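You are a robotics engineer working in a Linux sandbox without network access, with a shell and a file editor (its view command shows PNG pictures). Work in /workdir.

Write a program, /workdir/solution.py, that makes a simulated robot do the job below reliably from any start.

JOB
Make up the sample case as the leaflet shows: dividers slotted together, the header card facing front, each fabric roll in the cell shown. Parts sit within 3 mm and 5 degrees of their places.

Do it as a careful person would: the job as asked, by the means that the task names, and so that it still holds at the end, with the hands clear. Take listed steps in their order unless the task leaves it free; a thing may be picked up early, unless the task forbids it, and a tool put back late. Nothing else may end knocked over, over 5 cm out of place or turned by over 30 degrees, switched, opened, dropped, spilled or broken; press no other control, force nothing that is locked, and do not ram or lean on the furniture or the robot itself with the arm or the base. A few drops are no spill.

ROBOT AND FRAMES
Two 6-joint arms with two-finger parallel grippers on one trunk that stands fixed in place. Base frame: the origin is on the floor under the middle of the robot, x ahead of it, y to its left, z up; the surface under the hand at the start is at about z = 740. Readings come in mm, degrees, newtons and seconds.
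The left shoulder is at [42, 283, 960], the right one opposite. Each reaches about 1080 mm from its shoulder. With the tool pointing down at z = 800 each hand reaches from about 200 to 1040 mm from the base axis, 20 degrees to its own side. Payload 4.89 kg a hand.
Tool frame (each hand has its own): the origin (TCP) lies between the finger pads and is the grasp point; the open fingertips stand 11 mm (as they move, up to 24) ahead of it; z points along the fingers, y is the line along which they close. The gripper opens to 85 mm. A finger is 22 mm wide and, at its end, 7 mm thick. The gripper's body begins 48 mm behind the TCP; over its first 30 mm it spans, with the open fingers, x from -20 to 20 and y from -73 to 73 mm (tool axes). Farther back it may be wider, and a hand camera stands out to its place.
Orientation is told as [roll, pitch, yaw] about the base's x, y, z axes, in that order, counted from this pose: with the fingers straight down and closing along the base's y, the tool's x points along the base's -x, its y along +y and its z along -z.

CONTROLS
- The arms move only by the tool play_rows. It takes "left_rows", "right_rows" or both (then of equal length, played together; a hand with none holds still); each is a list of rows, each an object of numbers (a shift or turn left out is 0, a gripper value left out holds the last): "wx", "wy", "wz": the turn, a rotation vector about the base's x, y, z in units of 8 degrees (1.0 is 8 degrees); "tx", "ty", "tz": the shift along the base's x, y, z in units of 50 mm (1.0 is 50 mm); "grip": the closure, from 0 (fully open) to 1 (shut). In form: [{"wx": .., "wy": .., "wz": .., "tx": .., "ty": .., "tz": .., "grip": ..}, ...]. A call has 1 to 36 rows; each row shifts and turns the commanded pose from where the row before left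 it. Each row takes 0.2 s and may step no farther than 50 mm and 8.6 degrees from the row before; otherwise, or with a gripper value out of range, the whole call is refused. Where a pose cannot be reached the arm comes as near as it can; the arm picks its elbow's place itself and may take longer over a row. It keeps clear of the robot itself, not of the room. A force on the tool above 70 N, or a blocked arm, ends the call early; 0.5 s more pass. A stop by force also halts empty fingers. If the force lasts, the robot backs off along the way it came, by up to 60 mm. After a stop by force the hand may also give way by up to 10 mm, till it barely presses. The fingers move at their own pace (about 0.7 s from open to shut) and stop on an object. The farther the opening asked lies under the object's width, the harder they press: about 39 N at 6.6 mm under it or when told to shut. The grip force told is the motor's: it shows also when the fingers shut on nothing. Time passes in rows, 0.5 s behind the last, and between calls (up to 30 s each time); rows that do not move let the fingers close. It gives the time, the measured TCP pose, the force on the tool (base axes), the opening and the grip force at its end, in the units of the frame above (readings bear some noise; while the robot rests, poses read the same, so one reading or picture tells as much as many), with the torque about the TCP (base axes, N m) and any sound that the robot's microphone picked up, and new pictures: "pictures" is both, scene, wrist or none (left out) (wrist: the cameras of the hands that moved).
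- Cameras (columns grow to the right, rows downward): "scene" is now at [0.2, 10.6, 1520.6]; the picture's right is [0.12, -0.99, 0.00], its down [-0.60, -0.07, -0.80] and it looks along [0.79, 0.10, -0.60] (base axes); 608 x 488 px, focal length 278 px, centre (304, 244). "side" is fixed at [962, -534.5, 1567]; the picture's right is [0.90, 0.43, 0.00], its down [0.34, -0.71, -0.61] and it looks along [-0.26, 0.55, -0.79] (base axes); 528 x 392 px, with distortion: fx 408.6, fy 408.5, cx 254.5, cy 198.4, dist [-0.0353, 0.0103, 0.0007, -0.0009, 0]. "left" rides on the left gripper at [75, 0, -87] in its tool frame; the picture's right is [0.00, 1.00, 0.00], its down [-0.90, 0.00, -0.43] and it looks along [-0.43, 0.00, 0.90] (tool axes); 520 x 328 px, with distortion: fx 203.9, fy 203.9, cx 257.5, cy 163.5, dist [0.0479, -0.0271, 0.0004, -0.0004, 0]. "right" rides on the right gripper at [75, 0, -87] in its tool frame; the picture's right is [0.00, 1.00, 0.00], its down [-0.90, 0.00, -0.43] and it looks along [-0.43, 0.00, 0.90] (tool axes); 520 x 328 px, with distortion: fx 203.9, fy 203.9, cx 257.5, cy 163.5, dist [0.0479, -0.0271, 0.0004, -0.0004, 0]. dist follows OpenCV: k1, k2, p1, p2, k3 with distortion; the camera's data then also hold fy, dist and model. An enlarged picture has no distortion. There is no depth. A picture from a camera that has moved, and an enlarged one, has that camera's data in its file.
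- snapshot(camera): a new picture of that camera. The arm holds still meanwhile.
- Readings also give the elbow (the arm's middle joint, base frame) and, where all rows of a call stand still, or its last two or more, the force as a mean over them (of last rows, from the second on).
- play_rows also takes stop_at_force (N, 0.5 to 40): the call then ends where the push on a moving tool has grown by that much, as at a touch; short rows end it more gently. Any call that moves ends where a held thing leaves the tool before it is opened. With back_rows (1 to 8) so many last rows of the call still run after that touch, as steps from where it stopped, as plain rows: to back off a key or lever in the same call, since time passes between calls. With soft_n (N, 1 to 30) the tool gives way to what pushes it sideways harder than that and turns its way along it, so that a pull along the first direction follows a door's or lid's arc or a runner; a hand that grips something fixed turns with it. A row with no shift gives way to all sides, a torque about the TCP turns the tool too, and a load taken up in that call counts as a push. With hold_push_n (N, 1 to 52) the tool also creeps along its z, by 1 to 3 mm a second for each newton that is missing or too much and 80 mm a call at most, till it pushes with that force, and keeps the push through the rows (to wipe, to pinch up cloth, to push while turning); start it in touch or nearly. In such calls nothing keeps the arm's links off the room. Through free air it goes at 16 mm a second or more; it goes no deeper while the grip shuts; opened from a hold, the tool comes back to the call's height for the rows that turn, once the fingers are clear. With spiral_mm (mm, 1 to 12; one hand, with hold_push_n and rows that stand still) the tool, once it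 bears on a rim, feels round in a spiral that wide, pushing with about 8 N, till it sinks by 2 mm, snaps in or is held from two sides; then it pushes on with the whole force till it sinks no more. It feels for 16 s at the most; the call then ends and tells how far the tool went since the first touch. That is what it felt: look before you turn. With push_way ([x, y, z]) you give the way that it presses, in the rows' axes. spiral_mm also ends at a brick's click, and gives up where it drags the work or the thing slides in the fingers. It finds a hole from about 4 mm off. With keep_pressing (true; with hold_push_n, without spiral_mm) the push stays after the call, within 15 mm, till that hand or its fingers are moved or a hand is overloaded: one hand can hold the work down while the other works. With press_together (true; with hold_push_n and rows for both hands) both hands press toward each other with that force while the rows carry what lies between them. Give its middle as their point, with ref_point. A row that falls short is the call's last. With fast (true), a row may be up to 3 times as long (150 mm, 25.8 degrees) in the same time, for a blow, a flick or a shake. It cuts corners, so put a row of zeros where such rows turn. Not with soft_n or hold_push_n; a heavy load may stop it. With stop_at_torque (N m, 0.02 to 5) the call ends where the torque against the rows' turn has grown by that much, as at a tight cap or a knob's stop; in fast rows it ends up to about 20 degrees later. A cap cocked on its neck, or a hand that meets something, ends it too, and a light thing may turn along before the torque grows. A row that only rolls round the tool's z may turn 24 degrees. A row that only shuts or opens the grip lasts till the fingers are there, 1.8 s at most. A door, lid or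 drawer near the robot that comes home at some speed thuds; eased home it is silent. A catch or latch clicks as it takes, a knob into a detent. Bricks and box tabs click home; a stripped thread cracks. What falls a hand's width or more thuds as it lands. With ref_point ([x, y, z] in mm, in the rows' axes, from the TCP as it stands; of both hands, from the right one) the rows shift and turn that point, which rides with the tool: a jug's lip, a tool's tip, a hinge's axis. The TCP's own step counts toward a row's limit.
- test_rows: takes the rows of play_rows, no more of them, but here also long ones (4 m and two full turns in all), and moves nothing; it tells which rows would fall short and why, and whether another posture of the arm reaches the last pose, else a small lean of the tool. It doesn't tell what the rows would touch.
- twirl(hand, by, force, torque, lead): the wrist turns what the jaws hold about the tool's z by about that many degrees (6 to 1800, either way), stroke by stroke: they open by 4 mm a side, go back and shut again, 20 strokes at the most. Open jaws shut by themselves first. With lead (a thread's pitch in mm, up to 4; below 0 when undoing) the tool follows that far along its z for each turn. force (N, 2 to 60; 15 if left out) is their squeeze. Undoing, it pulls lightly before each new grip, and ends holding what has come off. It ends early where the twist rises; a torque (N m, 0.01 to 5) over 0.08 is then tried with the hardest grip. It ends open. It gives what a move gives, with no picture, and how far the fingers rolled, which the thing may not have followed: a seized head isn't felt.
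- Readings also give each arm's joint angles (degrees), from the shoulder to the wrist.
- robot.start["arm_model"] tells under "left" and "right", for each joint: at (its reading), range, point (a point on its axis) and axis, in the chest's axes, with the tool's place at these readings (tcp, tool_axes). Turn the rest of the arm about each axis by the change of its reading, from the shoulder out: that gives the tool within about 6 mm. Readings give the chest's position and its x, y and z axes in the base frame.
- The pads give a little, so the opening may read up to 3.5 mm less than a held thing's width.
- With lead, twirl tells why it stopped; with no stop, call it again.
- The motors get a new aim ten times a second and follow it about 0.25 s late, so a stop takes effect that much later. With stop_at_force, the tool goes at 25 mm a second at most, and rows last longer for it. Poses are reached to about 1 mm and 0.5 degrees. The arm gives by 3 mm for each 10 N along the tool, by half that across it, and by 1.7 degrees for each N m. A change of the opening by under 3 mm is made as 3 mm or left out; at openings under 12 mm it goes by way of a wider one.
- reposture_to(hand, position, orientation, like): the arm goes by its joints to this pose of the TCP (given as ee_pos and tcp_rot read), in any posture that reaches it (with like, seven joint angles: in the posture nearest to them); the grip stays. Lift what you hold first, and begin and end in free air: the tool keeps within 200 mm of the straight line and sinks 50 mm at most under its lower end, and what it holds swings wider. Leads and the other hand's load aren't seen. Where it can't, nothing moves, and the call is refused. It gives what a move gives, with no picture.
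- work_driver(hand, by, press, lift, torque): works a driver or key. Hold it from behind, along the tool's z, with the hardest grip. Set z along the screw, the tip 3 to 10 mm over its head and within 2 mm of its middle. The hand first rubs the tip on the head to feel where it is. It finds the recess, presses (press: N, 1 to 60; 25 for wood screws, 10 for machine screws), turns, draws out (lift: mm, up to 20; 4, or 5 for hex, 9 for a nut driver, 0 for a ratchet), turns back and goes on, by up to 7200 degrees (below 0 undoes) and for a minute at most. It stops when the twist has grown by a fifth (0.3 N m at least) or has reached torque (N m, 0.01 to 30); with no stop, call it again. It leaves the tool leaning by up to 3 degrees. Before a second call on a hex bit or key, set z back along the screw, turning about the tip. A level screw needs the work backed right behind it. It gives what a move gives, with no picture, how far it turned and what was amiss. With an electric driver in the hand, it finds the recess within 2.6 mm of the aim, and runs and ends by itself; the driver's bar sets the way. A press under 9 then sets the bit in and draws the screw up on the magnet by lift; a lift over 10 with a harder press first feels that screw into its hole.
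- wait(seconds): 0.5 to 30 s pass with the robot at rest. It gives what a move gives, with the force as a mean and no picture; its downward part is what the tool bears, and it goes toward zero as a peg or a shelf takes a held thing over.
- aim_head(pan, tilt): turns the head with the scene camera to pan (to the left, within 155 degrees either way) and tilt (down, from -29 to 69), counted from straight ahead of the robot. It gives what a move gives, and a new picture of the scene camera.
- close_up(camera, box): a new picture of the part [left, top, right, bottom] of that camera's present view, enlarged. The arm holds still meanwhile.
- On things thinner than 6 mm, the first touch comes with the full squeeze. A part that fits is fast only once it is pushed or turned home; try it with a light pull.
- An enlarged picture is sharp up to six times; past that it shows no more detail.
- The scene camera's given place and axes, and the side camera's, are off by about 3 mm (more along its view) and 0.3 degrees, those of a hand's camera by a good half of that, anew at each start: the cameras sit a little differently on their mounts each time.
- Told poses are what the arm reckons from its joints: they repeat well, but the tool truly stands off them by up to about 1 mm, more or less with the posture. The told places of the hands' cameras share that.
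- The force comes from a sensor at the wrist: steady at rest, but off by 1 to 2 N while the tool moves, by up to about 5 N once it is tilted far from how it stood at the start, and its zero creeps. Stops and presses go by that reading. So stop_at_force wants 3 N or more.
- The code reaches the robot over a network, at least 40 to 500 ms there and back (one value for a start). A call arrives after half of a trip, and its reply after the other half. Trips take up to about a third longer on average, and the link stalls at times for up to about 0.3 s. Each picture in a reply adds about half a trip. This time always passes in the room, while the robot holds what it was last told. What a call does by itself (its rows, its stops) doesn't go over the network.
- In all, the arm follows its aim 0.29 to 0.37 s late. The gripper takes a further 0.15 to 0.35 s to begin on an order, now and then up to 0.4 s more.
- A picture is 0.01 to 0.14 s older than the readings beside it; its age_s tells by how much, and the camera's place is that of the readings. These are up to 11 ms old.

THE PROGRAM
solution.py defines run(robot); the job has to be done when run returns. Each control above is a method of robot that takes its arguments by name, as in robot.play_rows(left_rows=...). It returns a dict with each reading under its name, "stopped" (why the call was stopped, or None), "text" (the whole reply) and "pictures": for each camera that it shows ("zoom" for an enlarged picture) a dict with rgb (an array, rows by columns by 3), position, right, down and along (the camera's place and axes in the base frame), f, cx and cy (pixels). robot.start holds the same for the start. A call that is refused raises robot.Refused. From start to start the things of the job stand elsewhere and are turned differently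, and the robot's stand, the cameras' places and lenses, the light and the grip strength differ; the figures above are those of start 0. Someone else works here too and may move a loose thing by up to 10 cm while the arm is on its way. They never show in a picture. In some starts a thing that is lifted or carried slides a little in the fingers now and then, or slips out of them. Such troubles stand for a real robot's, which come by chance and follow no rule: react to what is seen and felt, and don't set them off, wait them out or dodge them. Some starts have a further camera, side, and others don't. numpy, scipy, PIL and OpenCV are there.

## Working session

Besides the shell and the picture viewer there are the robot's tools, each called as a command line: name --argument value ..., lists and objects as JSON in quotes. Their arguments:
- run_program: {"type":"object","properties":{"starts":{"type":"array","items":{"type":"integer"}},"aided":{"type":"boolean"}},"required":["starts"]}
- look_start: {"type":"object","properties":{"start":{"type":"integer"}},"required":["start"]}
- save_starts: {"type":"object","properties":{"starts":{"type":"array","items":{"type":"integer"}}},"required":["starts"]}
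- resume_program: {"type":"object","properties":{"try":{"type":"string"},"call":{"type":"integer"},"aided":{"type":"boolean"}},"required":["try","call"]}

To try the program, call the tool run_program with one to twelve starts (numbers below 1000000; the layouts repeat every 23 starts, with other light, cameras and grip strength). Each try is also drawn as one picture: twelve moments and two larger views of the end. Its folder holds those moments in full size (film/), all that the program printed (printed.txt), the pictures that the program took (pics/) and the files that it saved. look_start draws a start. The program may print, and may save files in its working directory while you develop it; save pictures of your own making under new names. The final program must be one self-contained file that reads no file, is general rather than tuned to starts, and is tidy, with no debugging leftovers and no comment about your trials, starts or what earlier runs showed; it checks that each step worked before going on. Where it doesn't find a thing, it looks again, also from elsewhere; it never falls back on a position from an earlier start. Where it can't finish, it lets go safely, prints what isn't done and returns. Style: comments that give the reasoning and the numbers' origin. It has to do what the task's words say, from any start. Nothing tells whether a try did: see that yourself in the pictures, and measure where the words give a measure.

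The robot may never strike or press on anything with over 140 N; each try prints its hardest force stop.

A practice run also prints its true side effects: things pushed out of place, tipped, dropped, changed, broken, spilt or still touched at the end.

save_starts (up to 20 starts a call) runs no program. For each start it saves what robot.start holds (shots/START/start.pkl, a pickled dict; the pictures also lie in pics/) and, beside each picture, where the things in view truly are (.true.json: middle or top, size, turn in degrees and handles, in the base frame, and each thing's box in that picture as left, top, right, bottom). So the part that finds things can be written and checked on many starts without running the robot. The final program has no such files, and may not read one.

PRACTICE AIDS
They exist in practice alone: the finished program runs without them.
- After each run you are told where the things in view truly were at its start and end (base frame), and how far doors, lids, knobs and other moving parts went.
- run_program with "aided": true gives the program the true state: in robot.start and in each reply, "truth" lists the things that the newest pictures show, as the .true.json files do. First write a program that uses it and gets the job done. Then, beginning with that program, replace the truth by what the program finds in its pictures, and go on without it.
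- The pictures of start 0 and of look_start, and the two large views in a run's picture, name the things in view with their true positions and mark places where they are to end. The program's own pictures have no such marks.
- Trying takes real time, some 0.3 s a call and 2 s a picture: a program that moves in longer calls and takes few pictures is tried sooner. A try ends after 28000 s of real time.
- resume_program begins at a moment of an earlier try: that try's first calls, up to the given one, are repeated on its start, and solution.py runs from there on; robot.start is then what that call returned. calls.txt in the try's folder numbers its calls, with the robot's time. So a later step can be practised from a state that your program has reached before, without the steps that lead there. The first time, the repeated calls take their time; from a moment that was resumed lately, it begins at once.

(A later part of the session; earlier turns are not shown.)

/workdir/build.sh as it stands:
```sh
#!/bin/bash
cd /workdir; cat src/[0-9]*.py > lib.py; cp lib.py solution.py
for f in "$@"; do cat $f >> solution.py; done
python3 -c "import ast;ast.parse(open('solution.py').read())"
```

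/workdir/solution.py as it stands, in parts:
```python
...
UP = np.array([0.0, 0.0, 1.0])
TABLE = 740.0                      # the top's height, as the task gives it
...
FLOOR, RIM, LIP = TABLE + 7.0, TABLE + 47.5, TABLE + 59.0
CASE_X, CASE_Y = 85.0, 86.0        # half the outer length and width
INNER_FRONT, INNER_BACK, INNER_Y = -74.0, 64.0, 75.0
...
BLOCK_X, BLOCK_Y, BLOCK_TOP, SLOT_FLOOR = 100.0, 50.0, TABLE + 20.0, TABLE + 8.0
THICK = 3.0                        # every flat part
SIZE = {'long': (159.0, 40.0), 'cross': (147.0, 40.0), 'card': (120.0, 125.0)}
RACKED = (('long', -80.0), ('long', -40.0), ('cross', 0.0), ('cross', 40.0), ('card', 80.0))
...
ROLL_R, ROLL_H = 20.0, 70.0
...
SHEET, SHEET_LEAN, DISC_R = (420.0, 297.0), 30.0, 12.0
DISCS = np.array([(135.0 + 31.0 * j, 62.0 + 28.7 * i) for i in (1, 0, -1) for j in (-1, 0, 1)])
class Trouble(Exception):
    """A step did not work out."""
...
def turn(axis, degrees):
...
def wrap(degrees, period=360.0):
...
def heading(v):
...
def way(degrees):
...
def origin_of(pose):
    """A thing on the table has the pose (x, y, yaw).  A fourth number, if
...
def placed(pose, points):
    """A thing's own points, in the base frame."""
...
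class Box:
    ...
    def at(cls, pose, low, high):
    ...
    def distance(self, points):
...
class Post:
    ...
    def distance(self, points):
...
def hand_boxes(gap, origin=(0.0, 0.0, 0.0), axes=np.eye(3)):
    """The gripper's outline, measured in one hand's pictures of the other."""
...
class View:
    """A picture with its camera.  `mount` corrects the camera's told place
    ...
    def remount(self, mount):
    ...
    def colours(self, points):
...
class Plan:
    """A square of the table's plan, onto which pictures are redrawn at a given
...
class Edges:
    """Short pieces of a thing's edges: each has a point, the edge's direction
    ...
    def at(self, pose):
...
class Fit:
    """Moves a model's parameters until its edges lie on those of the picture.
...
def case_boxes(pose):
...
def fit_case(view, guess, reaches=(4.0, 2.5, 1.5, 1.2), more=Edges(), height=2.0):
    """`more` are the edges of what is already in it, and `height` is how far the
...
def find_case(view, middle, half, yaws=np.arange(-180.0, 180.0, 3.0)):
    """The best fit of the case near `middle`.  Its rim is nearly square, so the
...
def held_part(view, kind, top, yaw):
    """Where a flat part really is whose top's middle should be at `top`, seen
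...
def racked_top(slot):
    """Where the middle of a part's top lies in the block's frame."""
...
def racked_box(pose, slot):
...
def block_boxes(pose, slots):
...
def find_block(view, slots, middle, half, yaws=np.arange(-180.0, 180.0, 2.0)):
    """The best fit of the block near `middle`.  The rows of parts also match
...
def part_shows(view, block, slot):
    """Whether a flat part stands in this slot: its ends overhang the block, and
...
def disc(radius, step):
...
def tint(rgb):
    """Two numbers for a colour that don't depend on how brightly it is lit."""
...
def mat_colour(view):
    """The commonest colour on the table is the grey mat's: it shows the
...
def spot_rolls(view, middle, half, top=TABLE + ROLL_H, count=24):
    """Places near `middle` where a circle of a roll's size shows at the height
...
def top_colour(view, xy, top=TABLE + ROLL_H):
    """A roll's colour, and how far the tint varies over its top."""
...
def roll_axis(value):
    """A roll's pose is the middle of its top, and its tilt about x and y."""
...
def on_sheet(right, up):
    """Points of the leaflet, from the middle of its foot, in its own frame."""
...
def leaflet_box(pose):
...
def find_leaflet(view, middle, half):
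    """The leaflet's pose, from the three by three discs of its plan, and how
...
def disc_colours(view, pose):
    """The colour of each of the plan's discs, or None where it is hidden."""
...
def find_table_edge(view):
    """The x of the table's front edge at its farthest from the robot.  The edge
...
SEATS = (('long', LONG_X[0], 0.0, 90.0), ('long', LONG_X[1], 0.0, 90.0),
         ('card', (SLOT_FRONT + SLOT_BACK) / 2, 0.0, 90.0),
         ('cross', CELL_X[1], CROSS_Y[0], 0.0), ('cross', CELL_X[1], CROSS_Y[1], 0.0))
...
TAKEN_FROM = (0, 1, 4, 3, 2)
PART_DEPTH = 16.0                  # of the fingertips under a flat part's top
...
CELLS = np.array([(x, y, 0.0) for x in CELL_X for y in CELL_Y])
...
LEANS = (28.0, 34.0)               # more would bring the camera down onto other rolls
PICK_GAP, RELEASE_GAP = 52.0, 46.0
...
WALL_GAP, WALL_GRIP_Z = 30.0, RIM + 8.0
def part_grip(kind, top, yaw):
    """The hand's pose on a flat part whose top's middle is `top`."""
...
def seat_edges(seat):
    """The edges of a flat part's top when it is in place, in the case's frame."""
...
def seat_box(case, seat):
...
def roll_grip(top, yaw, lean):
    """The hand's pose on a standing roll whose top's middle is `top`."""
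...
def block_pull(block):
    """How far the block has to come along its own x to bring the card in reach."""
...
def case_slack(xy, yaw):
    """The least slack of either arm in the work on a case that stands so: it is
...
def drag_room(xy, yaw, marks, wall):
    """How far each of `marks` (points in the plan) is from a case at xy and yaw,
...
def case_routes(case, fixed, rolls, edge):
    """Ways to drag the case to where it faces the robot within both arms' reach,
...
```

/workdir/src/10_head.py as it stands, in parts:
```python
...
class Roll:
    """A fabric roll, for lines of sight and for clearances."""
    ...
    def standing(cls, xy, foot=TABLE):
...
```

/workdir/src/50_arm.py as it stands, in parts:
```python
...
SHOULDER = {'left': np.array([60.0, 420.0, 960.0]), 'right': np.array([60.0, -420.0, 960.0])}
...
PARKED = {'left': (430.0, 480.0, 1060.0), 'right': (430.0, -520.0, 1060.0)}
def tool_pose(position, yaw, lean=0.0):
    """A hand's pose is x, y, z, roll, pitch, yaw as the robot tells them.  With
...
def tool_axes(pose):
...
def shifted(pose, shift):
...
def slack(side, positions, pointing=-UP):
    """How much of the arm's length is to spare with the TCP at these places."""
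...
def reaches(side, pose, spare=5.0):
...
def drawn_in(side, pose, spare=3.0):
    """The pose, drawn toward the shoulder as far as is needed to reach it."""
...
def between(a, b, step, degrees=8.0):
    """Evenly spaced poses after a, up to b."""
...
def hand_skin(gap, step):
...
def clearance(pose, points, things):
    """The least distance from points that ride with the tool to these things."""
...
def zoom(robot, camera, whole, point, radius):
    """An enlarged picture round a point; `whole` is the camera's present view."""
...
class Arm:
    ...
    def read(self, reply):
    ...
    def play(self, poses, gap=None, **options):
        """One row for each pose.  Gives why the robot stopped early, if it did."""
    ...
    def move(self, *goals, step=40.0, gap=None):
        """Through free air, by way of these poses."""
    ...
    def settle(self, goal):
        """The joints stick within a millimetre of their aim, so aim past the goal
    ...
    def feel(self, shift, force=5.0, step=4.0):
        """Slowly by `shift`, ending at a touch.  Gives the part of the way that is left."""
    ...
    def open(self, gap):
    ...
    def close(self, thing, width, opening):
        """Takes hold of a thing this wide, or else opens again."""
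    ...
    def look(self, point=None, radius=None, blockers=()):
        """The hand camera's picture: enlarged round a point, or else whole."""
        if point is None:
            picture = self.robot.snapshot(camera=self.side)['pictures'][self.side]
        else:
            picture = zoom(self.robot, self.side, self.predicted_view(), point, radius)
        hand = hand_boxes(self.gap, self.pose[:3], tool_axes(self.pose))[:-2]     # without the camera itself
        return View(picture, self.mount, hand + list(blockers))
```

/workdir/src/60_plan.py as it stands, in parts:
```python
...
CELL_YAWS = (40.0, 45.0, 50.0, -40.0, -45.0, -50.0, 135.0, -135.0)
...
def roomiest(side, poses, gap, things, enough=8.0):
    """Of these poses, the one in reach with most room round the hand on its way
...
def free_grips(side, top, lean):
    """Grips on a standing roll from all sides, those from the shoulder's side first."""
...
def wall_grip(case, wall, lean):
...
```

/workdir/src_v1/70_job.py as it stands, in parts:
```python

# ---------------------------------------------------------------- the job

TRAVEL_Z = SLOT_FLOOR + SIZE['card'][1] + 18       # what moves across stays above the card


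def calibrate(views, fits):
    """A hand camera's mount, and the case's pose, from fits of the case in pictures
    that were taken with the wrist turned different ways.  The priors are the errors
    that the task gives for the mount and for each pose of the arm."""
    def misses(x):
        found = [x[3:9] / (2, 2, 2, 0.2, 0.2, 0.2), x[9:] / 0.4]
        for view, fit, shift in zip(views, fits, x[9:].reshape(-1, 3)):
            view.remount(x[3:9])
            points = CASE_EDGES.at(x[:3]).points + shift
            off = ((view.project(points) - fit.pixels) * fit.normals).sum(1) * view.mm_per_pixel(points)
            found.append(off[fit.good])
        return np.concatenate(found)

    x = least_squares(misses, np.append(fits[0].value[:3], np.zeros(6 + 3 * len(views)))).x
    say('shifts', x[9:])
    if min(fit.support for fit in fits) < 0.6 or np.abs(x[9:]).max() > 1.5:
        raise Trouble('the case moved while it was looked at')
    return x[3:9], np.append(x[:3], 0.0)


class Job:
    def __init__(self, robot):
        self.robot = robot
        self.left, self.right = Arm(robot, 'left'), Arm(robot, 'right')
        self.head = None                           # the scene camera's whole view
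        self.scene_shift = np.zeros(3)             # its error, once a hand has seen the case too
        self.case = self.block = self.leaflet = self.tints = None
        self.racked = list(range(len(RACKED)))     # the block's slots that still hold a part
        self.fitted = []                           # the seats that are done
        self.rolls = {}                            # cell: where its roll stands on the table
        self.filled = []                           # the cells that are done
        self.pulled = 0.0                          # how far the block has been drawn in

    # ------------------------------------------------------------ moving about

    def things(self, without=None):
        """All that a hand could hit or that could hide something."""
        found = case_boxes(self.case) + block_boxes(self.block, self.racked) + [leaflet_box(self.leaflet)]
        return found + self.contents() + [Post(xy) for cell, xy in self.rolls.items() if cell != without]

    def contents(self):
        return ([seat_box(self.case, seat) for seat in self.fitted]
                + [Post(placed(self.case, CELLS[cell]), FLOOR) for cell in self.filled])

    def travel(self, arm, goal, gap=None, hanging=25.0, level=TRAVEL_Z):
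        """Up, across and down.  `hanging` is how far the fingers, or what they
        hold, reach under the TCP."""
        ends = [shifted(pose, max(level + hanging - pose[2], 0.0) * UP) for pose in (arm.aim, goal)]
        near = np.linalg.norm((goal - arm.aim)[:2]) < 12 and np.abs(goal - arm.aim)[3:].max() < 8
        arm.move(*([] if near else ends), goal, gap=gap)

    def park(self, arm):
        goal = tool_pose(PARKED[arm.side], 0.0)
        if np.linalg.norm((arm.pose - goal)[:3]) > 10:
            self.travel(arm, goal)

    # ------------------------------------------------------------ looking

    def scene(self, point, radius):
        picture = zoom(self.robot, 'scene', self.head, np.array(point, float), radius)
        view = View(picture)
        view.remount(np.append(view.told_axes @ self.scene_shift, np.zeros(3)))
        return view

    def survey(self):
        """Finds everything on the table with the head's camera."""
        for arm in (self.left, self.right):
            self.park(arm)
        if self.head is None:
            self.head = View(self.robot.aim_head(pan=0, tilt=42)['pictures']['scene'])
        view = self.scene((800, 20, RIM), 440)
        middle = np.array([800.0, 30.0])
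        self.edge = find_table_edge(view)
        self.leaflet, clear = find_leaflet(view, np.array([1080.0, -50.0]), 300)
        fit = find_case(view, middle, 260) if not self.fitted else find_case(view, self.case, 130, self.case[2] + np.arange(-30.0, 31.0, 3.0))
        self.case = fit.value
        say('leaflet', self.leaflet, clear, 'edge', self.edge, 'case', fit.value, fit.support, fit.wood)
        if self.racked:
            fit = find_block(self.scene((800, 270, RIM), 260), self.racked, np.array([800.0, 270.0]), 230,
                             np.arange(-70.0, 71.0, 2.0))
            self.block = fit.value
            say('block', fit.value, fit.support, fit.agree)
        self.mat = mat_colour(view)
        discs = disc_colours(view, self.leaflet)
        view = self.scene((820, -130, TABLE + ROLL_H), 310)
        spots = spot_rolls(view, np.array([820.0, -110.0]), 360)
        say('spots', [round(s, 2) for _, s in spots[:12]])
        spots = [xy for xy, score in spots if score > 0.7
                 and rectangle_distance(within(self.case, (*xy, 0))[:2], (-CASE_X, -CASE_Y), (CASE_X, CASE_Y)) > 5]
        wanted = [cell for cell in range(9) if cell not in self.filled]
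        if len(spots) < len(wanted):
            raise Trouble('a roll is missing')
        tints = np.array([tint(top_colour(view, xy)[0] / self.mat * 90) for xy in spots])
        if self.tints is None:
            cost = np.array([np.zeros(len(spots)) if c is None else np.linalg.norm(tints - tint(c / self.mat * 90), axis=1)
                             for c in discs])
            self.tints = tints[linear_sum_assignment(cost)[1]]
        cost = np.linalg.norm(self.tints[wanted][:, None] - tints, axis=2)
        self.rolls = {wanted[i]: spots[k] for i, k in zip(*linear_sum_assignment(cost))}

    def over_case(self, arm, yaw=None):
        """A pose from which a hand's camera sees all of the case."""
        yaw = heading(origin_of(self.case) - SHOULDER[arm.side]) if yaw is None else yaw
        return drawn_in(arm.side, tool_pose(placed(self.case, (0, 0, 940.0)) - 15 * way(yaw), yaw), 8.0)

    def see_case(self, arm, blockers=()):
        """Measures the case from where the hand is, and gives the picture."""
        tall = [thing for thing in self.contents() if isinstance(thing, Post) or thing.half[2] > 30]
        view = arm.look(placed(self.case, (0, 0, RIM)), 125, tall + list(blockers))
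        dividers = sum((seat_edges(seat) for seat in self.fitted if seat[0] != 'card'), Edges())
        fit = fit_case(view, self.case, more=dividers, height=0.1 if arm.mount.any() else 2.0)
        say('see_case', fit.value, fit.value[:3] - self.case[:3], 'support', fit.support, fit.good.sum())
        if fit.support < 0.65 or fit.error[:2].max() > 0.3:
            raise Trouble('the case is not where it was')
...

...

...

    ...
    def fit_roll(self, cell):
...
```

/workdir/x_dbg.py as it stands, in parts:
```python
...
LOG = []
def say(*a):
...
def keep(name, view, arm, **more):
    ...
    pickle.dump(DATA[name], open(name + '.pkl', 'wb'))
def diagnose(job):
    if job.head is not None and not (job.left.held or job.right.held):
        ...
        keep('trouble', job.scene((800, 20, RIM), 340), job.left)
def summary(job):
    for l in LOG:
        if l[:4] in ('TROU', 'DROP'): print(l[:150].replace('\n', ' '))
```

```bash
cd /workdir && python3 - <<'E'
s=open('src/70_job.py').read()
head=s[s.index("def calibrate(views, fits):"):s.index("class Job:")]
open('src/70_job.py','w').write('''

# ---------------------------------------------------------------- the job

LOW = TABLE + ROLL_H + 15                          # what is carried stays above the rolls
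HIGH = SLOT_FLOOR + SIZE['card'][1] + 18           # and an empty hand above the card
# Of the 3 mm that a part may be off, a third is left for the error of measuring.
TOLERANCE = 2.1


'''+head+'''class Job:
    def __init__(self, robot):
        self.robot = robot
        self.left, self.right = Arm(robot, 'left'), Arm(robot, 'right')
        self.head = View(robot.aim_head(pan=0, tilt=42)['pictures']['scene'])
        self.scene_shift = None                    # the head camera's error, once a hand has looked too
        self.edge = self.case = self.block = self.leaflet = None
        self.tints = None                          # of the roll that belongs in each cell
        self.racked = []                           # the block's slots that still hold a part
        self.fitted = []                           # the seats that are done
        self.rolls = {}                            # cell: where its roll is, while it isn't done
        self.filled = []                           # the cells that are done
        self.pulled = 0.0                          # how far the block has been drawn in

    # ------------------------------------------------------------ moving about

    def things(self, without=None):
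        """All that a hand could hit or that could hide something."""
        found = case_boxes(self.case) + block_boxes(self.block, self.racked) + [leaflet_box(self.leaflet)]
        return found + self.contents(without) + [roll for cell, roll in self.rolls.items() if cell != without]

    def contents(self, without=None):
        return ([seat_box(self.case, seat) for seat in self.fitted if seat != without]
                + [self.home(cell) for cell in self.filled if cell != without])

    def home(self, cell):
        return Roll.standing(placed(self.case, CELLS[cell]), FLOOR)

    def travel(self, arm, goal, gap=None):
        """Up, across and down, with the other arm out of the way.  A load goes no
        higher than it must, so that little happens if it slips."""
        if np.linalg.norm((goal - arm.aim)[:2]) < 12 and np.abs(goal - arm.aim)[3:].max() < 8:
            return arm.move(goal, gap=gap)
        if goal[0] != PARKED[arm.side][0]:
            self.park(self.right if arm is self.left else self.left)
        points = np.vstack([hand_skin(PICK_GAP, 12.0)] + ([arm.load] if arm.held else []))
        for level in np.linspace(LOW, HIGH, 5) if arm.held else [HIGH]:
            ends = [shifted(pose, max(level - pose[2] - (points @ tool_axes(pose)[2]).min(), 0.0) * UP)
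                    for pose in (arm.aim, goal)]
            if level == HIGH or all(clearance(drawn_in(arm.side, pose), points, self.things()) > 9
                                    for pose in between(*ends, 12.0)):
                return arm.move(*ends, goal, gap=gap)

    def park(self, arm):
        self.travel(arm, tool_pose(PARKED[arm.side], 0.0)) if np.linalg.norm(arm.pose[:3] - PARKED[arm.side]) > 10 else None

    # ------------------------------------------------------------ looking

    def vantages(self, point, radius):
        """Pictures of a part of the table: the head's, then each hand's from high up."""
        point = np.array(point, float)
        for arm in (self.left, self.right):
            self.park(arm)
        view = View(zoom(self.robot, 'scene', self.head, point, radius))
        if self.scene_shift is not None:
            view.remount(np.append(view.told_axes @ self.scene_shift, np.zeros(3)))
        yield view
        for arm in sorted((self.left, self.right), key=lambda arm: np.linalg.norm(point - SHOULDER[arm.side])):
            outward = heading(point - SHOULDER[arm.side])
            above = tool_pose((*(point - 130 * way(outward))[:2], 1080.0), outward)
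            self.travel(arm, drawn_in(arm.side, above, 20.0), gap=85.0)
            yield arm.look(point, radius)

    def survey(self):
        """Finds everything on the table afresh."""
        self.racked = [slot for seat, slot in zip(SEATS, TAKEN_FROM) if seat not in self.fitted]
        for view in self.vantages((800, 20, RIM), 440):
            self.edge = find_table_edge(view) if self.edge is None else self.edge
            leaflet, clearness = find_leaflet(view, np.array([1080.0, -50.0]), 300)
            if clearness > 0.65:
                self.leaflet = leaflet
            fit = find_case(view, np.array([800.0, 30.0]), 260)
            say('leaflet', self.leaflet, clearness, 'edge', self.edge, 'case', fit.value, fit.support, fit.wood)
            if self.leaflet is not None and fit.support > (0.5 if self.filled else 0.7):
                self.case = fit.value
                break
        else:
            raise Trouble('the case or the leaflet is not to be seen')
        for view in self.vantages((800, 270, RIM), 260) if self.racked else ():
            fit = find_block(view, self.racked, np.array([800.0, 270.0]), 230, np.arange(-70.0, 71.0, 2.0))
            say('block', fit.value, fit.support, fit.agree)
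            if fit.support > 0.55:
                self.block = fit.value
                break
        else:
            if self.racked:
                raise Trouble('the block is not to be seen')
        if self.tints is None:
            self.read_leaflet()
        self.find_rolls()

    def standing_rolls(self, view, middle):
        """The rolls that stand on the table in this picture, and their tints."""
        mat = mat_colour(view)
        spots = spot_rolls(view, middle, 380)
        say('spots', [round(s, 2) for _, s in spots[:12]])
        rolls = [Roll.standing(xy) for xy, score in spots
                 if score > 0.7 and drag_room(self.case[:2], self.case[2], xy[None])[0] > 10]
        return rolls, np.array([tint(top_colour(view, roll.top)[0] / mat * 90) for roll in rolls]).reshape(-1, 2)

    def read_leaflet(self):
        """Gives each cell the roll whose colour is most like that of its disc."""
        for view in self.vantages((820, -130, TABLE + ROLL_H), 310):
            rolls, tints = self.standing_rolls(view, np.array([820.0, -110.0]))
            if len(rolls) >= len(CELLS):
                break
        else:
            raise Trouble('a roll is not to be seen')
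        self.rolls = dict(enumerate(rolls))
        for view in self.vantages(placed(self.leaflet, on_sheet(*DISCS[4])), 220):
            leaflet = find_leaflet(view, placed(self.leaflet, on_sheet(*DISCS[4])), 40)[0]
            view.blockers += case_boxes(self.case) + block_boxes(self.block, self.racked) + rolls
            discs = [c if c is None else tint(c / mat_colour(view) * 90) for c in disc_colours(view, leaflet)]
            # One hidden disc gets the roll that is left over.
            cost = np.array([np.zeros(len(tints)) if d is None else np.linalg.norm(tints - d, axis=1) for d in discs])
            cells, chosen = linear_sum_assignment(cost)
            say('discs', cost[cells, chosen], np.sort(cost, 1)[:, 1])
            if sum(d is None for d in discs) <= 1 and cost[cells, chosen].max() < 0.45:
                self.tints = tints[chosen]
                return
        raise Trouble("the leaflet's plan can't be read")

    def find_rolls(self):
        """Finds the rolls that aren't done, by their colours."""
        self.rolls = {}
        for view in self.vantages((820, -110, TABLE + ROLL_H), 330):
            for roll, colour in zip(*self.standing_rolls(view, np.array([820.0, -110.0]))):
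                misfit = np.linalg.norm(self.tints - colour, axis=1)
                if misfit.min() < 0.15 and misfit.argmin() not in self.filled:
                    self.rolls.setdefault(int(misfit.argmin()), roll)
            if len(self.rolls) + len(self.filled) == len(CELLS):
                return
            keep('lost', view, self.left)
        raise Trouble('a roll is not to be seen')

    def over_case(self, arm, turned=0.0):
        """Takes a hand to where its camera sees all of the case."""
        yaw = heading(origin_of(self.case) - SHOULDER[arm.side]) + turned
        pose = tool_pose(placed(self.case, (0, 0, 940.0)) - 15 * way(yaw), yaw)
        self.travel(arm, drawn_in(arm.side, pose, 8.0), gap=85.0)

    def see_case(self, arm, blockers=()):
        """Measures the case from where the hand is, and gives the picture."""
        tall = [thing for thing in self.contents() if isinstance(thing, Roll) or thing.half[2] > 30]
        view = arm.look(placed(self.case, (0, 0, RIM)), 130, tall + list(blockers))
        dividers = sum((seat_edges(seat) for seat in self.fitted if seat[0] != 'card'), Edges())

        def refined(guess):
            return fit_case(view, guess, more=dividers, height=0.1 if arm.calibrated else 2.0)

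        fit = refined(self.case)
        if fit.support < 0.8:
            near = find_case(view, self.case, 20, self.case[2] + np.arange(-6.0, 7.0, 2.0))
            fit = max(fit, refined(near.value), key=lambda fit: fit.support)
        say('see_case', fit.value, fit.value[:3] - self.case[:3], 'support', fit.support, fit.good.sum())
        if fit.support < 0.65 or fit.error[:2].max() > 0.3:
            keep('moved', view, arm, case=self.case)
            fit = find_case(arm.look(blockers=blockers), self.case, 130, self.case[2] + np.arange(-45.0, 46.0, 3.0))
            self.case = fit.value if fit.support > 0.5 else self.case
            raise Trouble('the case is not where it was')
        self.case = fit.value
        return view

    def first_look(self):
        """Sets the head's camera right by the left hand's view of the case."""
        seen = self.case
        self.over_case(self.left)
        self.see_case(self.left)
        self.scene_shift = shift = np.append((self.case - seen)[:2], 0.0)
        self.edge, self.block, self.leaflet = self.edge + shift[0], self.block + shift, self.leaflet + shift
        self.rolls = {cell: Roll(roll.middle + shift, roll.axis) for cell, roll in self.rolls.items()}

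    def calibrate(self, arm):
        views, fits = [], []
        for turned in np.array([135.0, 45.0, -45.0, -135.0]) * (-1 if arm is self.left else 1):
            self.over_case(arm, turned)
            views.append(arm.look(placed(self.case, (0, 0, RIM)), 125, self.contents()))
            near = find_case(views[-1], self.case, 12, self.case[2] + np.arange(-2.0, 3.0, 2.0))
            fits.append(fit_case(views[-1], near.value))
        arm.mount, self.case = calibrate(views, fits)
        arm.mat, arm.calibrated = mat_colour(views[1]), True
        say('mount', arm.side, arm.mount, self.case, [round(fit.support, 2) for fit in fits])

    # ------------------------------------------------------------ the case

    def block_room(self):
        """The outline of the room that the block needs, with its way in and back."""
        pull = block_pull(self.block, self.racked)
        return outline(self.block, (-BLOCK_X - pull, -80), (BLOCK_X + self.pulled, 80)), pull

    def case_is_workable(self):
        marks, pull = self.block_room()
        return (abs(wrap(self.case[2])) < 35 and case_slack(self.case[:2], self.case[2]) >= 3
                and (not pull or drag_room(self.case[:2], self.case[2], marks).min() > 3))

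    def plan_drag(self):
        """The arm, the wall, the case's poses and the hand's for a drag.  The
        hand leans only where it needs the reach."""
        fixed = np.vstack([self.block_room()[0], outline(self.leaflet, (0, -SHEET[0] / 2), (10, SHEET[0] / 2))])
        rolls = np.array([roll.middle[:2] for roll in self.rolls.values()]).reshape(-1, 2)
        tall = block_boxes(self.block, self.racked) + [leaflet_box(self.leaflet)]
        points = hand_skin(WALL_GAP, 8.0)
        for lean, arm in itertools.product((0.0, -25.0, 25.0), (self.left, self.right)):
            for wall, route in case_routes(self.case, fixed, rolls, self.edge, arm.side, lean):
                for turned in (0.0, 180.0, -180.0, 360.0, -360.0):
                    poses = [wall_grip(pose, (*wall[:2], wall[2] + turned), -lean if turned % 360 else lean)
                             for pose in route]
                    if (all(reaches(arm.side, pose, 2.0) and clearance(pose, points, tall) > 5 for pose in poses)
                            and clearance(poses[0], points, self.contents()) > 2):
                        return arm, wall, route, poses
        raise Trouble('there is no room to bring the case within reach')

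    def drag_case(self):
        """Draws the case, by a wall, to where it faces the robot within reach."""
        arm, wall, route, poses = self.plan_drag()
        say('route', arm.side, wall, route[0], route[-1], len(route), poses[0])

        def room(marks):
            return np.min([drag_room(pose[:2], pose[2], marks, wall) for pose in route], 0) - ROLL_R

        for cell, roll in list(self.rolls.items()):
            if room(roll.middle[None, :2])[0] < 4 or clearance(poses[0], hand_skin(WALL_GAP, 8.0), [roll]) < 3:
                say('ASIDE', cell)
                return self.set_aside(cell, room)
        self.travel(arm, drawn_in(arm.side, shifted(poses[0], 70 * UP)), gap=WALL_GAP)
        self.see_case(arm)
        if np.linalg.norm(self.case[:2] - route[0][:2]) > 6:
            raise Trouble('the case has been moved')
        arm.move(shifted(poses[0], 25 * UP))
        if arm.feel(-25 * UP, 8.0) > 3:
            raise Trouble('the fingers met the rim')
        arm.close(case_boxes(self.case)[0], CASE_Y - INNER_Y, WALL_GAP)
        try:
            # The lattice's corners are rounded off, and a row is half a step.
            smooth = ndimage.uniform_filter1d(np.array(poses[:1] + poses + poses[-1:]), 3, axis=0, mode='nearest')
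            arm.play([pose for a, b in zip(smooth, smooth[1:]) for pose in between(a, b, 12.0, 7.0)])
        finally:
            arm.open(WALL_GAP)
        self.case = np.array([*route[-1][:2], wrap(route[-1][2]), 0.0])
        arm.move(shifted(arm.aim, 70 * UP))
        self.see_case(arm)

    # ------------------------------------------------------------ the flat parts

    def slot_grip(self, slot):
        kind, x = RACKED[slot]
        return part_grip(kind, placed(self.block, (x, 0.0, racked_top(slot)[2])), self.block[2] + 90)

    def see_block(self, slot):
        """Measures the block from above one of its slots, and gives the picture."""
        view = self.left.look(placed(self.block, racked_top(slot) + (0, -20, 0)), 110)
        fit = find_block(view, self.racked, self.block, 14, self.block[2] + np.arange(-4.0, 5.0, 2.0))
        say('block', fit.value, fit.value - self.block, fit.support, fit.agree)
        keep(f'rack{slot}', view, self.left, block=fit.value)
        if fit.support < 0.5:
            raise Trouble('the block is not where it was')
        self.block = fit.value
        return view

    def take_part(self, slot):
        """Grips the part that stands in this slot of the block."""
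        arm, kind = self.left, RACKED[slot][0]
        # The card leans in its slot: the fingers open wider and set it upright.
        gap = 34.0 if kind == 'card' else 22.0
        self.travel(arm, drawn_in('left', shifted(self.slot_grip(slot), 45 * UP)), gap=gap)
        if not part_shows(self.see_block(slot), self.block, slot):
            raise Trouble(f'the {kind} part is not in its slot')
        arm.move(shifted(self.slot_grip(slot), 22 * UP))
        if arm.feel(-22 * UP) > 4:
            raise Trouble(f'the fingers met the top of the {kind} part')
        arm.close(racked_box(self.block, slot), THICK, gap)

    def slide_block(self, pull):
        """Moves the block toward the robot by the part that the hand holds."""
        self.left.move(shifted(self.left.aim, -pull * way(self.block[2])), step=12.0)
        self.pulled += pull
        self.block = self.block - pull * way(self.block[2])

    def lower_part(self, kind, home, depth, asides, guide=0.0):
        """Feeds the held part into a slot `depth` deep, in which the hand's pose is
        to be `home`.  `asides` are the offsets across it for each try.  With a
        `guide`, it first moves so far across, against a wall that leads to the slot."""
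        arm, along, across = self.left, way(home[5]), way(home[5] + 90)
        clear = -1.2 * guide * across
        arm.move(shifted(home, clear + (depth + 20) * UP))
        # A part that has slid down in the fingers gets there that much sooner.
        ready = depth + 5 if arm.feel(-15 * UP) < 1.5 else arm.pose[2] - home[2] + 5
        nudge = step = 0.0
        for attempt, aside in enumerate(asides):
            arm.move(np.array([*arm.aim[:2], home[2] + ready, *arm.aim[3:]]), step=12.0)
            arm.settle(shifted(home, clear + nudge * along + aside * across + ready * UP))
            nudge, force, torque = (arm.pose - home)[:3] @ along, arm.force, arm.torque
            say('low hover', (arm.pose - home)[:3] @ turn('z', home[5]), (arm.pose - home)[3:])
            if guide:
                arm.move(shifted(arm.aim, guide * across - clear), step=2.0)
            # Lightly at first, so that a part caught at one end doesn't turn in the fingers.
            if arm.feel(-14 * UP, 5.0 + attempt, 2.0) < 2:
                if guide:
                    arm.move(shifted(arm.aim, -guide * across))
                arm.feel((home[2] - 1 - arm.aim[2]) * UP, 14.0, 3.0)
                if arm.pose[2] - home[2] < min(depth - 6, PART_DEPTH - 2):
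                    say(kind, 'inserted', (arm.pose - home)[:3] @ turn('z', home[5]), arm.force)
                    return
            # The torque tells which end is caught.  The steps away from it are
            # smaller than the play in the slot, and are halved on turning back.
            force, torque = arm.force - force, arm.torque - torque
            caught = 1000 * torque @ np.cross(along, UP) - (SIZE[kind][1] + 8) * force @ along
            say(kind, 'BLOCKED', (arm.pose - home)[:3] @ turn('z', home[5]), force @ turn('z', home[5]), torque @ turn('z', home[5]), caught / max(force[2], 0.1))
            step = -np.sign(caught) * (1.2 if step * caught <= 0 else max(abs(step) / 2, 0.5))
            nudge += step
        arm.move(shifted(arm.aim, (home[2] + depth + 20 - arm.aim[2]) * UP), step=12.0)
        raise Trouble(f'the {kind} part does not go in')

    def seat_part(self, seat):
        """Carries the held part to the case, sees how it hangs, and slots it in."""
        arm, (kind, x, y, turned) = self.left, seat
        length, height = SIZE[kind]
        # Held a little to one side, the part's end shows against the mat.
        shown = placed(self.case, (x, y, RIM + 26 + height)) - 15 * way(self.case[2] + turned)
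        hover = part_grip(kind, shown, self.case[2] + turned)
        self.travel(arm, hover)
        self.see_case(arm)
        shown, yaw = shown + (arm.pose - hover)[:3], arm.pose[5]
        view = arm.look(shown - (length / 2 - 20) * way(yaw), 42)
        view.blockers = []
        keep(f'held{len(self.fitted)}', view, arm, top=shown)
        real, real_yaw = held_part(view, kind, shown, yaw)
        say('held', kind, (real - shown) @ turn('z', yaw), real_yaw - yaw)
        home = part_grip(kind, placed(self.case, (x, y, FLOOR + height)), self.case[2] + turned + yaw - real_yaw)
        # The card's slot has no flare, but the lip behind it guides the card.
        self.lower_part(kind, shifted(home, shown - real), RIM - FLOOR, [0.0] * 6 + [0.8, -0.8],
                        -2.5 if kind == 'card' else 0.0)

    def rack_part(self, slot):
        """Puts the held part back into the block."""
        self.travel(self.left, shifted(self.slot_grip(slot), 45 * UP))
        self.see_block(slot)
        self.lower_part(RACKED[slot][0], self.slot_grip(slot), BLOCK_TOP - SLOT_FLOOR,
                        (0.0, 0.8, -0.8, 1.6, -1.6, 2.4, -2.4))
        self.left.open(22.0)

    def fit_part(self, seat, slot):
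        arm = self.left
        # The block is drawn in by its nearest part, and pushed back by its last.
        pull, nearest = block_pull(self.block, self.racked), min(self.racked)
        self.take_part(nearest if pull else slot)
        if pull:
            self.slide_block(pull + 5)
            if nearest != slot:
                return arm.open(22.0)
        elif len(self.racked) == 1 and self.pulled > 10:
            self.slide_block(-self.pulled)
        self.racked.remove(slot)
        try:
            arm.move(shifted(arm.aim, 25 * UP), step=12.0)
            self.seat_part(seat)
        except Trouble:
            if arm.held:
                self.rack_part(slot)
            raise
        arm.open(22.0)
        self.fitted.append(seat)
        self.press_home(seat)

    def part_heights(self, seat):
        """How far each end of a part in the case stands too high.  That shows from aside."""
        arm, (kind, x, y, turned) = self.left, seat
        aside = (0, -80 * np.sign(y), 0) if y else (-80, 0, 0)
        top = placed(self.case, np.add((x, y, FLOOR + SIZE[kind][1] + 55), aside))
        arm.move(shifted(arm.aim, 40 * UP), part_grip(kind, top, self.case[2] + turned))
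        view = self.see_case(arm)
        view.blockers = arm.outline() + [seat_box(self.case, s) for s in self.fitted if s[0] == 'card' != kind]
        edges = seat_edges(seat)
        share = (edges.points - (x, y, 0)) @ way(turned) / SIZE[kind][0] + 0.5

        def model(heights):
            raised = edges.points + np.outer(heights[0] + share * (heights[1] - heights[0]), UP)
            return Edges(raised, edges.along, edges.inward).at(self.case)

        fit = max((Fit(view, model, (h, h), (6.0, 6.0), (3.0, 1.5, 1.0)) for h in (0.0, 7.0, 14.0)),
                  key=lambda fit: fit.support - 0.005 * np.abs(fit.value).max())
        say('seated', kind, fit.value, fit.support, fit.seen.sum(), fit.error)
        keep(f'seated{len(self.fitted)}', view, arm, case=self.case)
        return fit.value if fit.support > 0.4 else None

    def press_home(self, seat):
        """Sees that a part sits on the case's floor, and presses it down if not."""
        arm, (kind, x, y, turned) = self.left, seat
        for attempt in range(4):
            heights = self.part_heights(seat)
            if heights is not None and heights.max() < TOLERANCE:
                return
            if heights is None or attempt == 3:
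                break
            along = 0.3 * SIZE[kind][0] * np.clip((heights[1] - heights[0]) / 2, -1, 1) * way(turned)
            top = placed(self.case, along + (x, y, FLOOR + SIZE[kind][1]))
            grip = part_grip(kind, top + PART_DEPTH * UP, self.case[2] + turned)
            self.travel(arm, shifted(grip, (heights.max() + 12) * UP), gap=0.0)
            arm.feel(-(heights.max() + 16) * UP, 12.0 + 4 * attempt, 3.0)
            say('PRESSED', kind, heights, arm.pose[2] - grip[2], arm.force)
            # The touch measures the height too, and is not misled by a part's lean.
            if abs(heights[1] - heights[0]) < 2 and arm.pose[2] + 0.3 * arm.force[2] - grip[2] < 1.5:
                return arm.move(shifted(arm.aim, 40 * UP))
        self.fitted.remove(seat)
        raise Trouble(f'the {kind} part is not in its place')

    # ------------------------------------------------------------ the rolls

    def plan_roll(self, cell):
        """The room that the hand has, the arm, its grip on the roll, and its yaw
        against the case's in the cell.  The lean must be the same in both places."""
        things, top, best = self.things(cell), self.home(cell).top, (-99.0,)
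        for arm, lean in itertools.product((self.right, self.left), LEANS):
            ends = [roll_grip(top, self.case[2] + yaw, lean) for yaw in CELL_YAWS]
            ends = [pose for pose in ends if reaches(arm.side, shifted(pose, (ROLL_H + 8) * UP), 0.0)]
            there, end = roomiest(arm.side, ends, RELEASE_GAP, things, 4.0)
            if there > best[0]:
                here, grip = roomiest(arm.side, free_grips(arm.side, self.rolls[cell].top, lean), PICK_GAP, things)
                if min(here, there) > best[0] + 0.5:
                    best = (min(here, there), arm, grip, end[5] - self.case[2])
            if best[0] >= 4:
                break
        return best

    def take_roll(self, cell, arm, grip):
        top = self.rolls[cell].top
        self.travel(arm, drawn_in(arm.side, shifted(grip, 45 * UP)), gap=PICK_GAP)
        view = arm.look(top - 25 * UP, 60, self.things(cell))
        xy, score = spot_rolls(view, top, 20, top[2])[0]
        fit = fit_roll(view, [*xy, top[2], 0, 0], (5, 5, 0.5, 0.1, 0.1))
        misfit = np.linalg.norm(self.tints - tint(top_colour(view, fit.value, top[2])[0] / arm.mat * 90), axis=1)
        shift = (fit.value[:3] - top) * (1, 1, 0)
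        say('roll', cell, arm.side, grip[3:], 'spot', score, 'fit', fit.value - [*top, 0, 0], fit.support, 'colour', misfit[cell], np.delete(misfit, cell).min())
        keep(f'pick{cell}', view, arm, top=top)
        if fit.support < 0.55 or misfit.argmin() != cell or np.linalg.norm(shift) > 12:
            raise Trouble('a roll is not where it was')
        # The other rolls were seen in the same picture as this one, and share its error.
        self.rolls = {cell: Roll(roll.middle + shift, roll.axis) for cell, roll in self.rolls.items()}
        arm.move(shifted(grip, shift + 22 * UP))
        if arm.feel(-22 * UP) > 4:
            raise Trouble('the fingers met the top of a roll')
        arm.close(self.rolls[cell], 2 * ROLL_R, PICK_GAP)
        del self.rolls[cell]
        arm.move(shifted(arm.aim, 20 * UP), step=12.0)

    def set_down(self, arm, cell, near, lean, room=None):
        """Stands the held roll on a free spot of the table, in reach of the right
        hand.  `room` tells how far spots are from what has to stay free."""
        xy, things = Plan(near, 300.0, 12.0).xy.reshape(-1, 2), self.things()
        spots = np.column_stack([xy, np.full(len(xy), TABLE + ROLL_R)])
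        free = np.min([thing.distance(spots) for thing in things], 0) - ROLL_R
        free = np.minimum(free, room(xy) if room else free)
        good = (free > 35) & (xy[:, 0] > self.edge + 60) & (np.abs(xy[:, 1]) < 380) & (slack('right', spots) > 0)
        for spot in sorted(xy[good], key=lambda spot: np.linalg.norm(spot - near[:2]))[:40]:
            roll = Roll.standing(spot)
            spare, grip = roomiest(arm.side, free_grips(arm.side, roll.top, lean), PICK_GAP, things)
            if spare > 6:
                self.travel(arm, shifted(grip, 22 * UP))
                arm.feel(-30 * UP)
                arm.open(PICK_GAP + 8)
                self.rolls[cell] = roll
                return arm.move(shifted(arm.aim, 45 * UP), step=20.0)
        raise Trouble('there is no room to set a roll down')

    def set_aside(self, cell, room=None):
        roll, things = self.rolls[cell], self.things(cell)
        for arm, lean in itertools.product((self.right, self.left), LEANS):
            spare, grip = roomiest(arm.side, free_grips(arm.side, roll.top, lean), PICK_GAP, things)
            if spare > 1.5:
                self.take_roll(cell, arm, grip)
                return self.set_down(arm, cell, roll.middle, lean, room)
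        raise Trouble('there is no room for the fingers round a roll')

    def seat_roll(self, cell, arm, lean, turned):
        """Carries the held roll to its cell, sees how it hangs, and lowers it in."""
        for _ in range(3):
            shown = self.home(cell).top + (ROLL_H + 18) * UP
            hover = roll_grip(shown, self.case[2] + turned, lean)
            self.travel(arm, hover)
            shown = shown + (arm.pose - hover)[:3]
            view = arm.look(shown - 38 * UP, 52)
            keep(f'rheld{cell}', view, arm, top=shown)
            fit = fit_roll(view, [*shown, 0, 0], (5, 5, 5, 5, 5), (6.0, 4.0, 2.5, 1.5, 1.0))
            say('held', (fit.value[:3] - shown) @ turn('z', hover[5]), fit.value[3:] @ turn('z', hover[5])[:2, :2], fit.support)
            if fit.support < 0.55:
                raise Trouble('the held roll does not show')
            held = Roll(fit.value[:3] - ROLL_H / 2 * roll_axis(fit.value), roll_axis(fit.value))
            self.see_case(arm, [held])
            # The roll can only have tilted about the line along which the fingers close.
            tilt = np.degrees(np.arcsin(held.axis @ way(hover[5])))
            lean = -arm.pose[4] + tilt if abs(tilt) > 1.5 else lean
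            home = tool_pose(self.home(cell).middle, self.case[2] + turned, lean)
            home = shifted(home, -tool_axes(home) @ ((held.middle - arm.pose[:3]) @ tool_axes(arm.pose)))
            ready = shifted(home, (RIM + 4 - FLOOR) * UP)
            arm.move(shifted(home, (ROLL_H + 8) * UP), ready, step=15.0)
            arm.settle(ready)
            if arm.feel(-12 * UP, 5.0, 2.0) < 2:
                arm.feel((home[2] - 1 - arm.aim[2]) * UP, 5.0, 3.0)
            say('inserted', arm.pose - home, arm.force)
            if arm.pose[2] - home[2] < 10:
                return
        raise Trouble('a roll does not go into its cell')

    def check_roll(self, view, arm, cell):
        """Takes a cell off the list of those done unless its roll stands in its middle."""
        top = self.home(cell).top
        view.blockers = arm.outline() + self.things(cell)
        fit = fit_roll(view, [*top, 0, 0], (5, 5, 0.5, 0.1, 0.1))
        misfit = np.linalg.norm(self.tints - tint(top_colour(view, fit.value, top[2])[0] / arm.mat * 90), axis=1)
        say('set', cell, (fit.value[:3] - top) @ turn('z', self.case[2]), fit.support, misfit[cell], np.delete(misfit, cell).min())
        if fit.support < 0.55 or misfit.argmin() != cell:
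            self.filled.remove(cell)
            raise Trouble('a roll is not in its cell')
        if np.linalg.norm((fit.value[:3] - top)[:2]) > TOLERANCE:
            say('OFF', cell)
            self.filled.remove(cell)
            self.rolls[cell] = Roll.standing(fit.value, FLOOR)

    def fill_cell(self):
        """Does the first cell in the order for whose roll the fingers have room."""
        for cell in (cell for cell in FILL_ORDER if cell in self.rolls):
            room, *plan = self.plan_roll(cell)
            say('plan', cell, room)
            if room > 1.5:
                break
        else:
            if self.case_is_workable():
                raise Trouble('there is no room for the fingers round a roll')
            return self.drag_case()
        arm, grip, turned = plan
        origin = self.rolls[cell].middle
        self.take_roll(cell, arm, grip)
        try:
            self.seat_roll(cell, arm, -grip[4], turned)
        except Trouble:
            if arm.held:
                self.set_down(arm, cell, origin, -grip[4])
            raise
        arm.open(RELEASE_GAP)
        self.filled.append(cell)
        arm.move(shifted(arm.aim, 50 * UP), step=20.0)
        self.check_roll(self.see_case(arm), arm, cell)

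    # ------------------------------------------------------------ the whole

    def step(self):
        """Does the next thing that is due.  Gives whether the job is done."""
        if self.scene_shift is None:
            self.first_look()
        elif not self.filled and not self.case_is_workable():
            self.drag_case()
        elif not self.left.calibrated:
            self.calibrate(self.left)
        elif len(self.fitted) < len(SEATS):
            self.fit_part(SEATS[len(self.fitted)], TAKEN_FROM[len(self.fitted)])
        elif not self.right.calibrated:
            self.calibrate(self.right)
        elif self.rolls:
            self.fill_cell()
        else:
            self.over_case(self.right)
            view = self.see_case(self.right)
            keep('final', view, self.right, case=self.case)
            for cell in list(self.filled):
                self.check_roll(view, self.right, cell)
            return not self.rolls
        return False

    def do(self):
        """Step by step; after a trouble everything is looked at again.  Without
        troubles the job takes 19 steps."""
        troubles, unsure = 0, True
        for _ in range(60):
            try:
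                if unsure:
                    self.survey()
                if self.step():
                    return
                troubles, unsure = 0, False
            except (Trouble, self.robot.Refused) as trouble:
                say('TROUBLE', trouble)
                troubles, unsure = troubles + 1, True
                if troubles > 3 or self.left.held or self.right.held:
                    raise
        raise Trouble('it takes too many tries')


def run(robot):
    job = Job(robot)
    try:
        job.do()
        print('done')
    except (Trouble, robot.Refused) as trouble:
        print('not done:', trouble)
    for arm in (job.left, job.right):
        if not arm.held:
            job.park(arm)
    summary(job)
''')
p='src/50_arm.py'; s=open(p).read()
s=s.replace('''        hand = hand_boxes(self.gap, self.pose[:3], tool_axes(self.pose))[:-2]     # without the camera itself
        return View(picture, self.mount, hand + list(blockers))
''','''        return View(picture, self.mount, self.outline() + list(blockers))

    def outline(self):
        """What of the hand can be in its own camera's way."""
        return hand_boxes(self.gap, self.pose[:3], tool_axes(self.pose))[:-2]
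''')
open(p,'w').write(s)
p='x_dbg.py'; s=open(p).read()
s=s[:s.index("def diagnose")]+'''def summary(job):
    for l in LOG:
        if any(k in l for k in ('TROU', 'DROP', 'BLOCKED', 'PRESSED', 'OFF', 'ASIDE')): print(l[:170].replace('\\n', ' '))
'''
open(p,'w').write(s)
E
./build.sh x_dbg.py && python3 -m pyflakes solution.py 2>/dev/null | head
```

```text
(no output)
```

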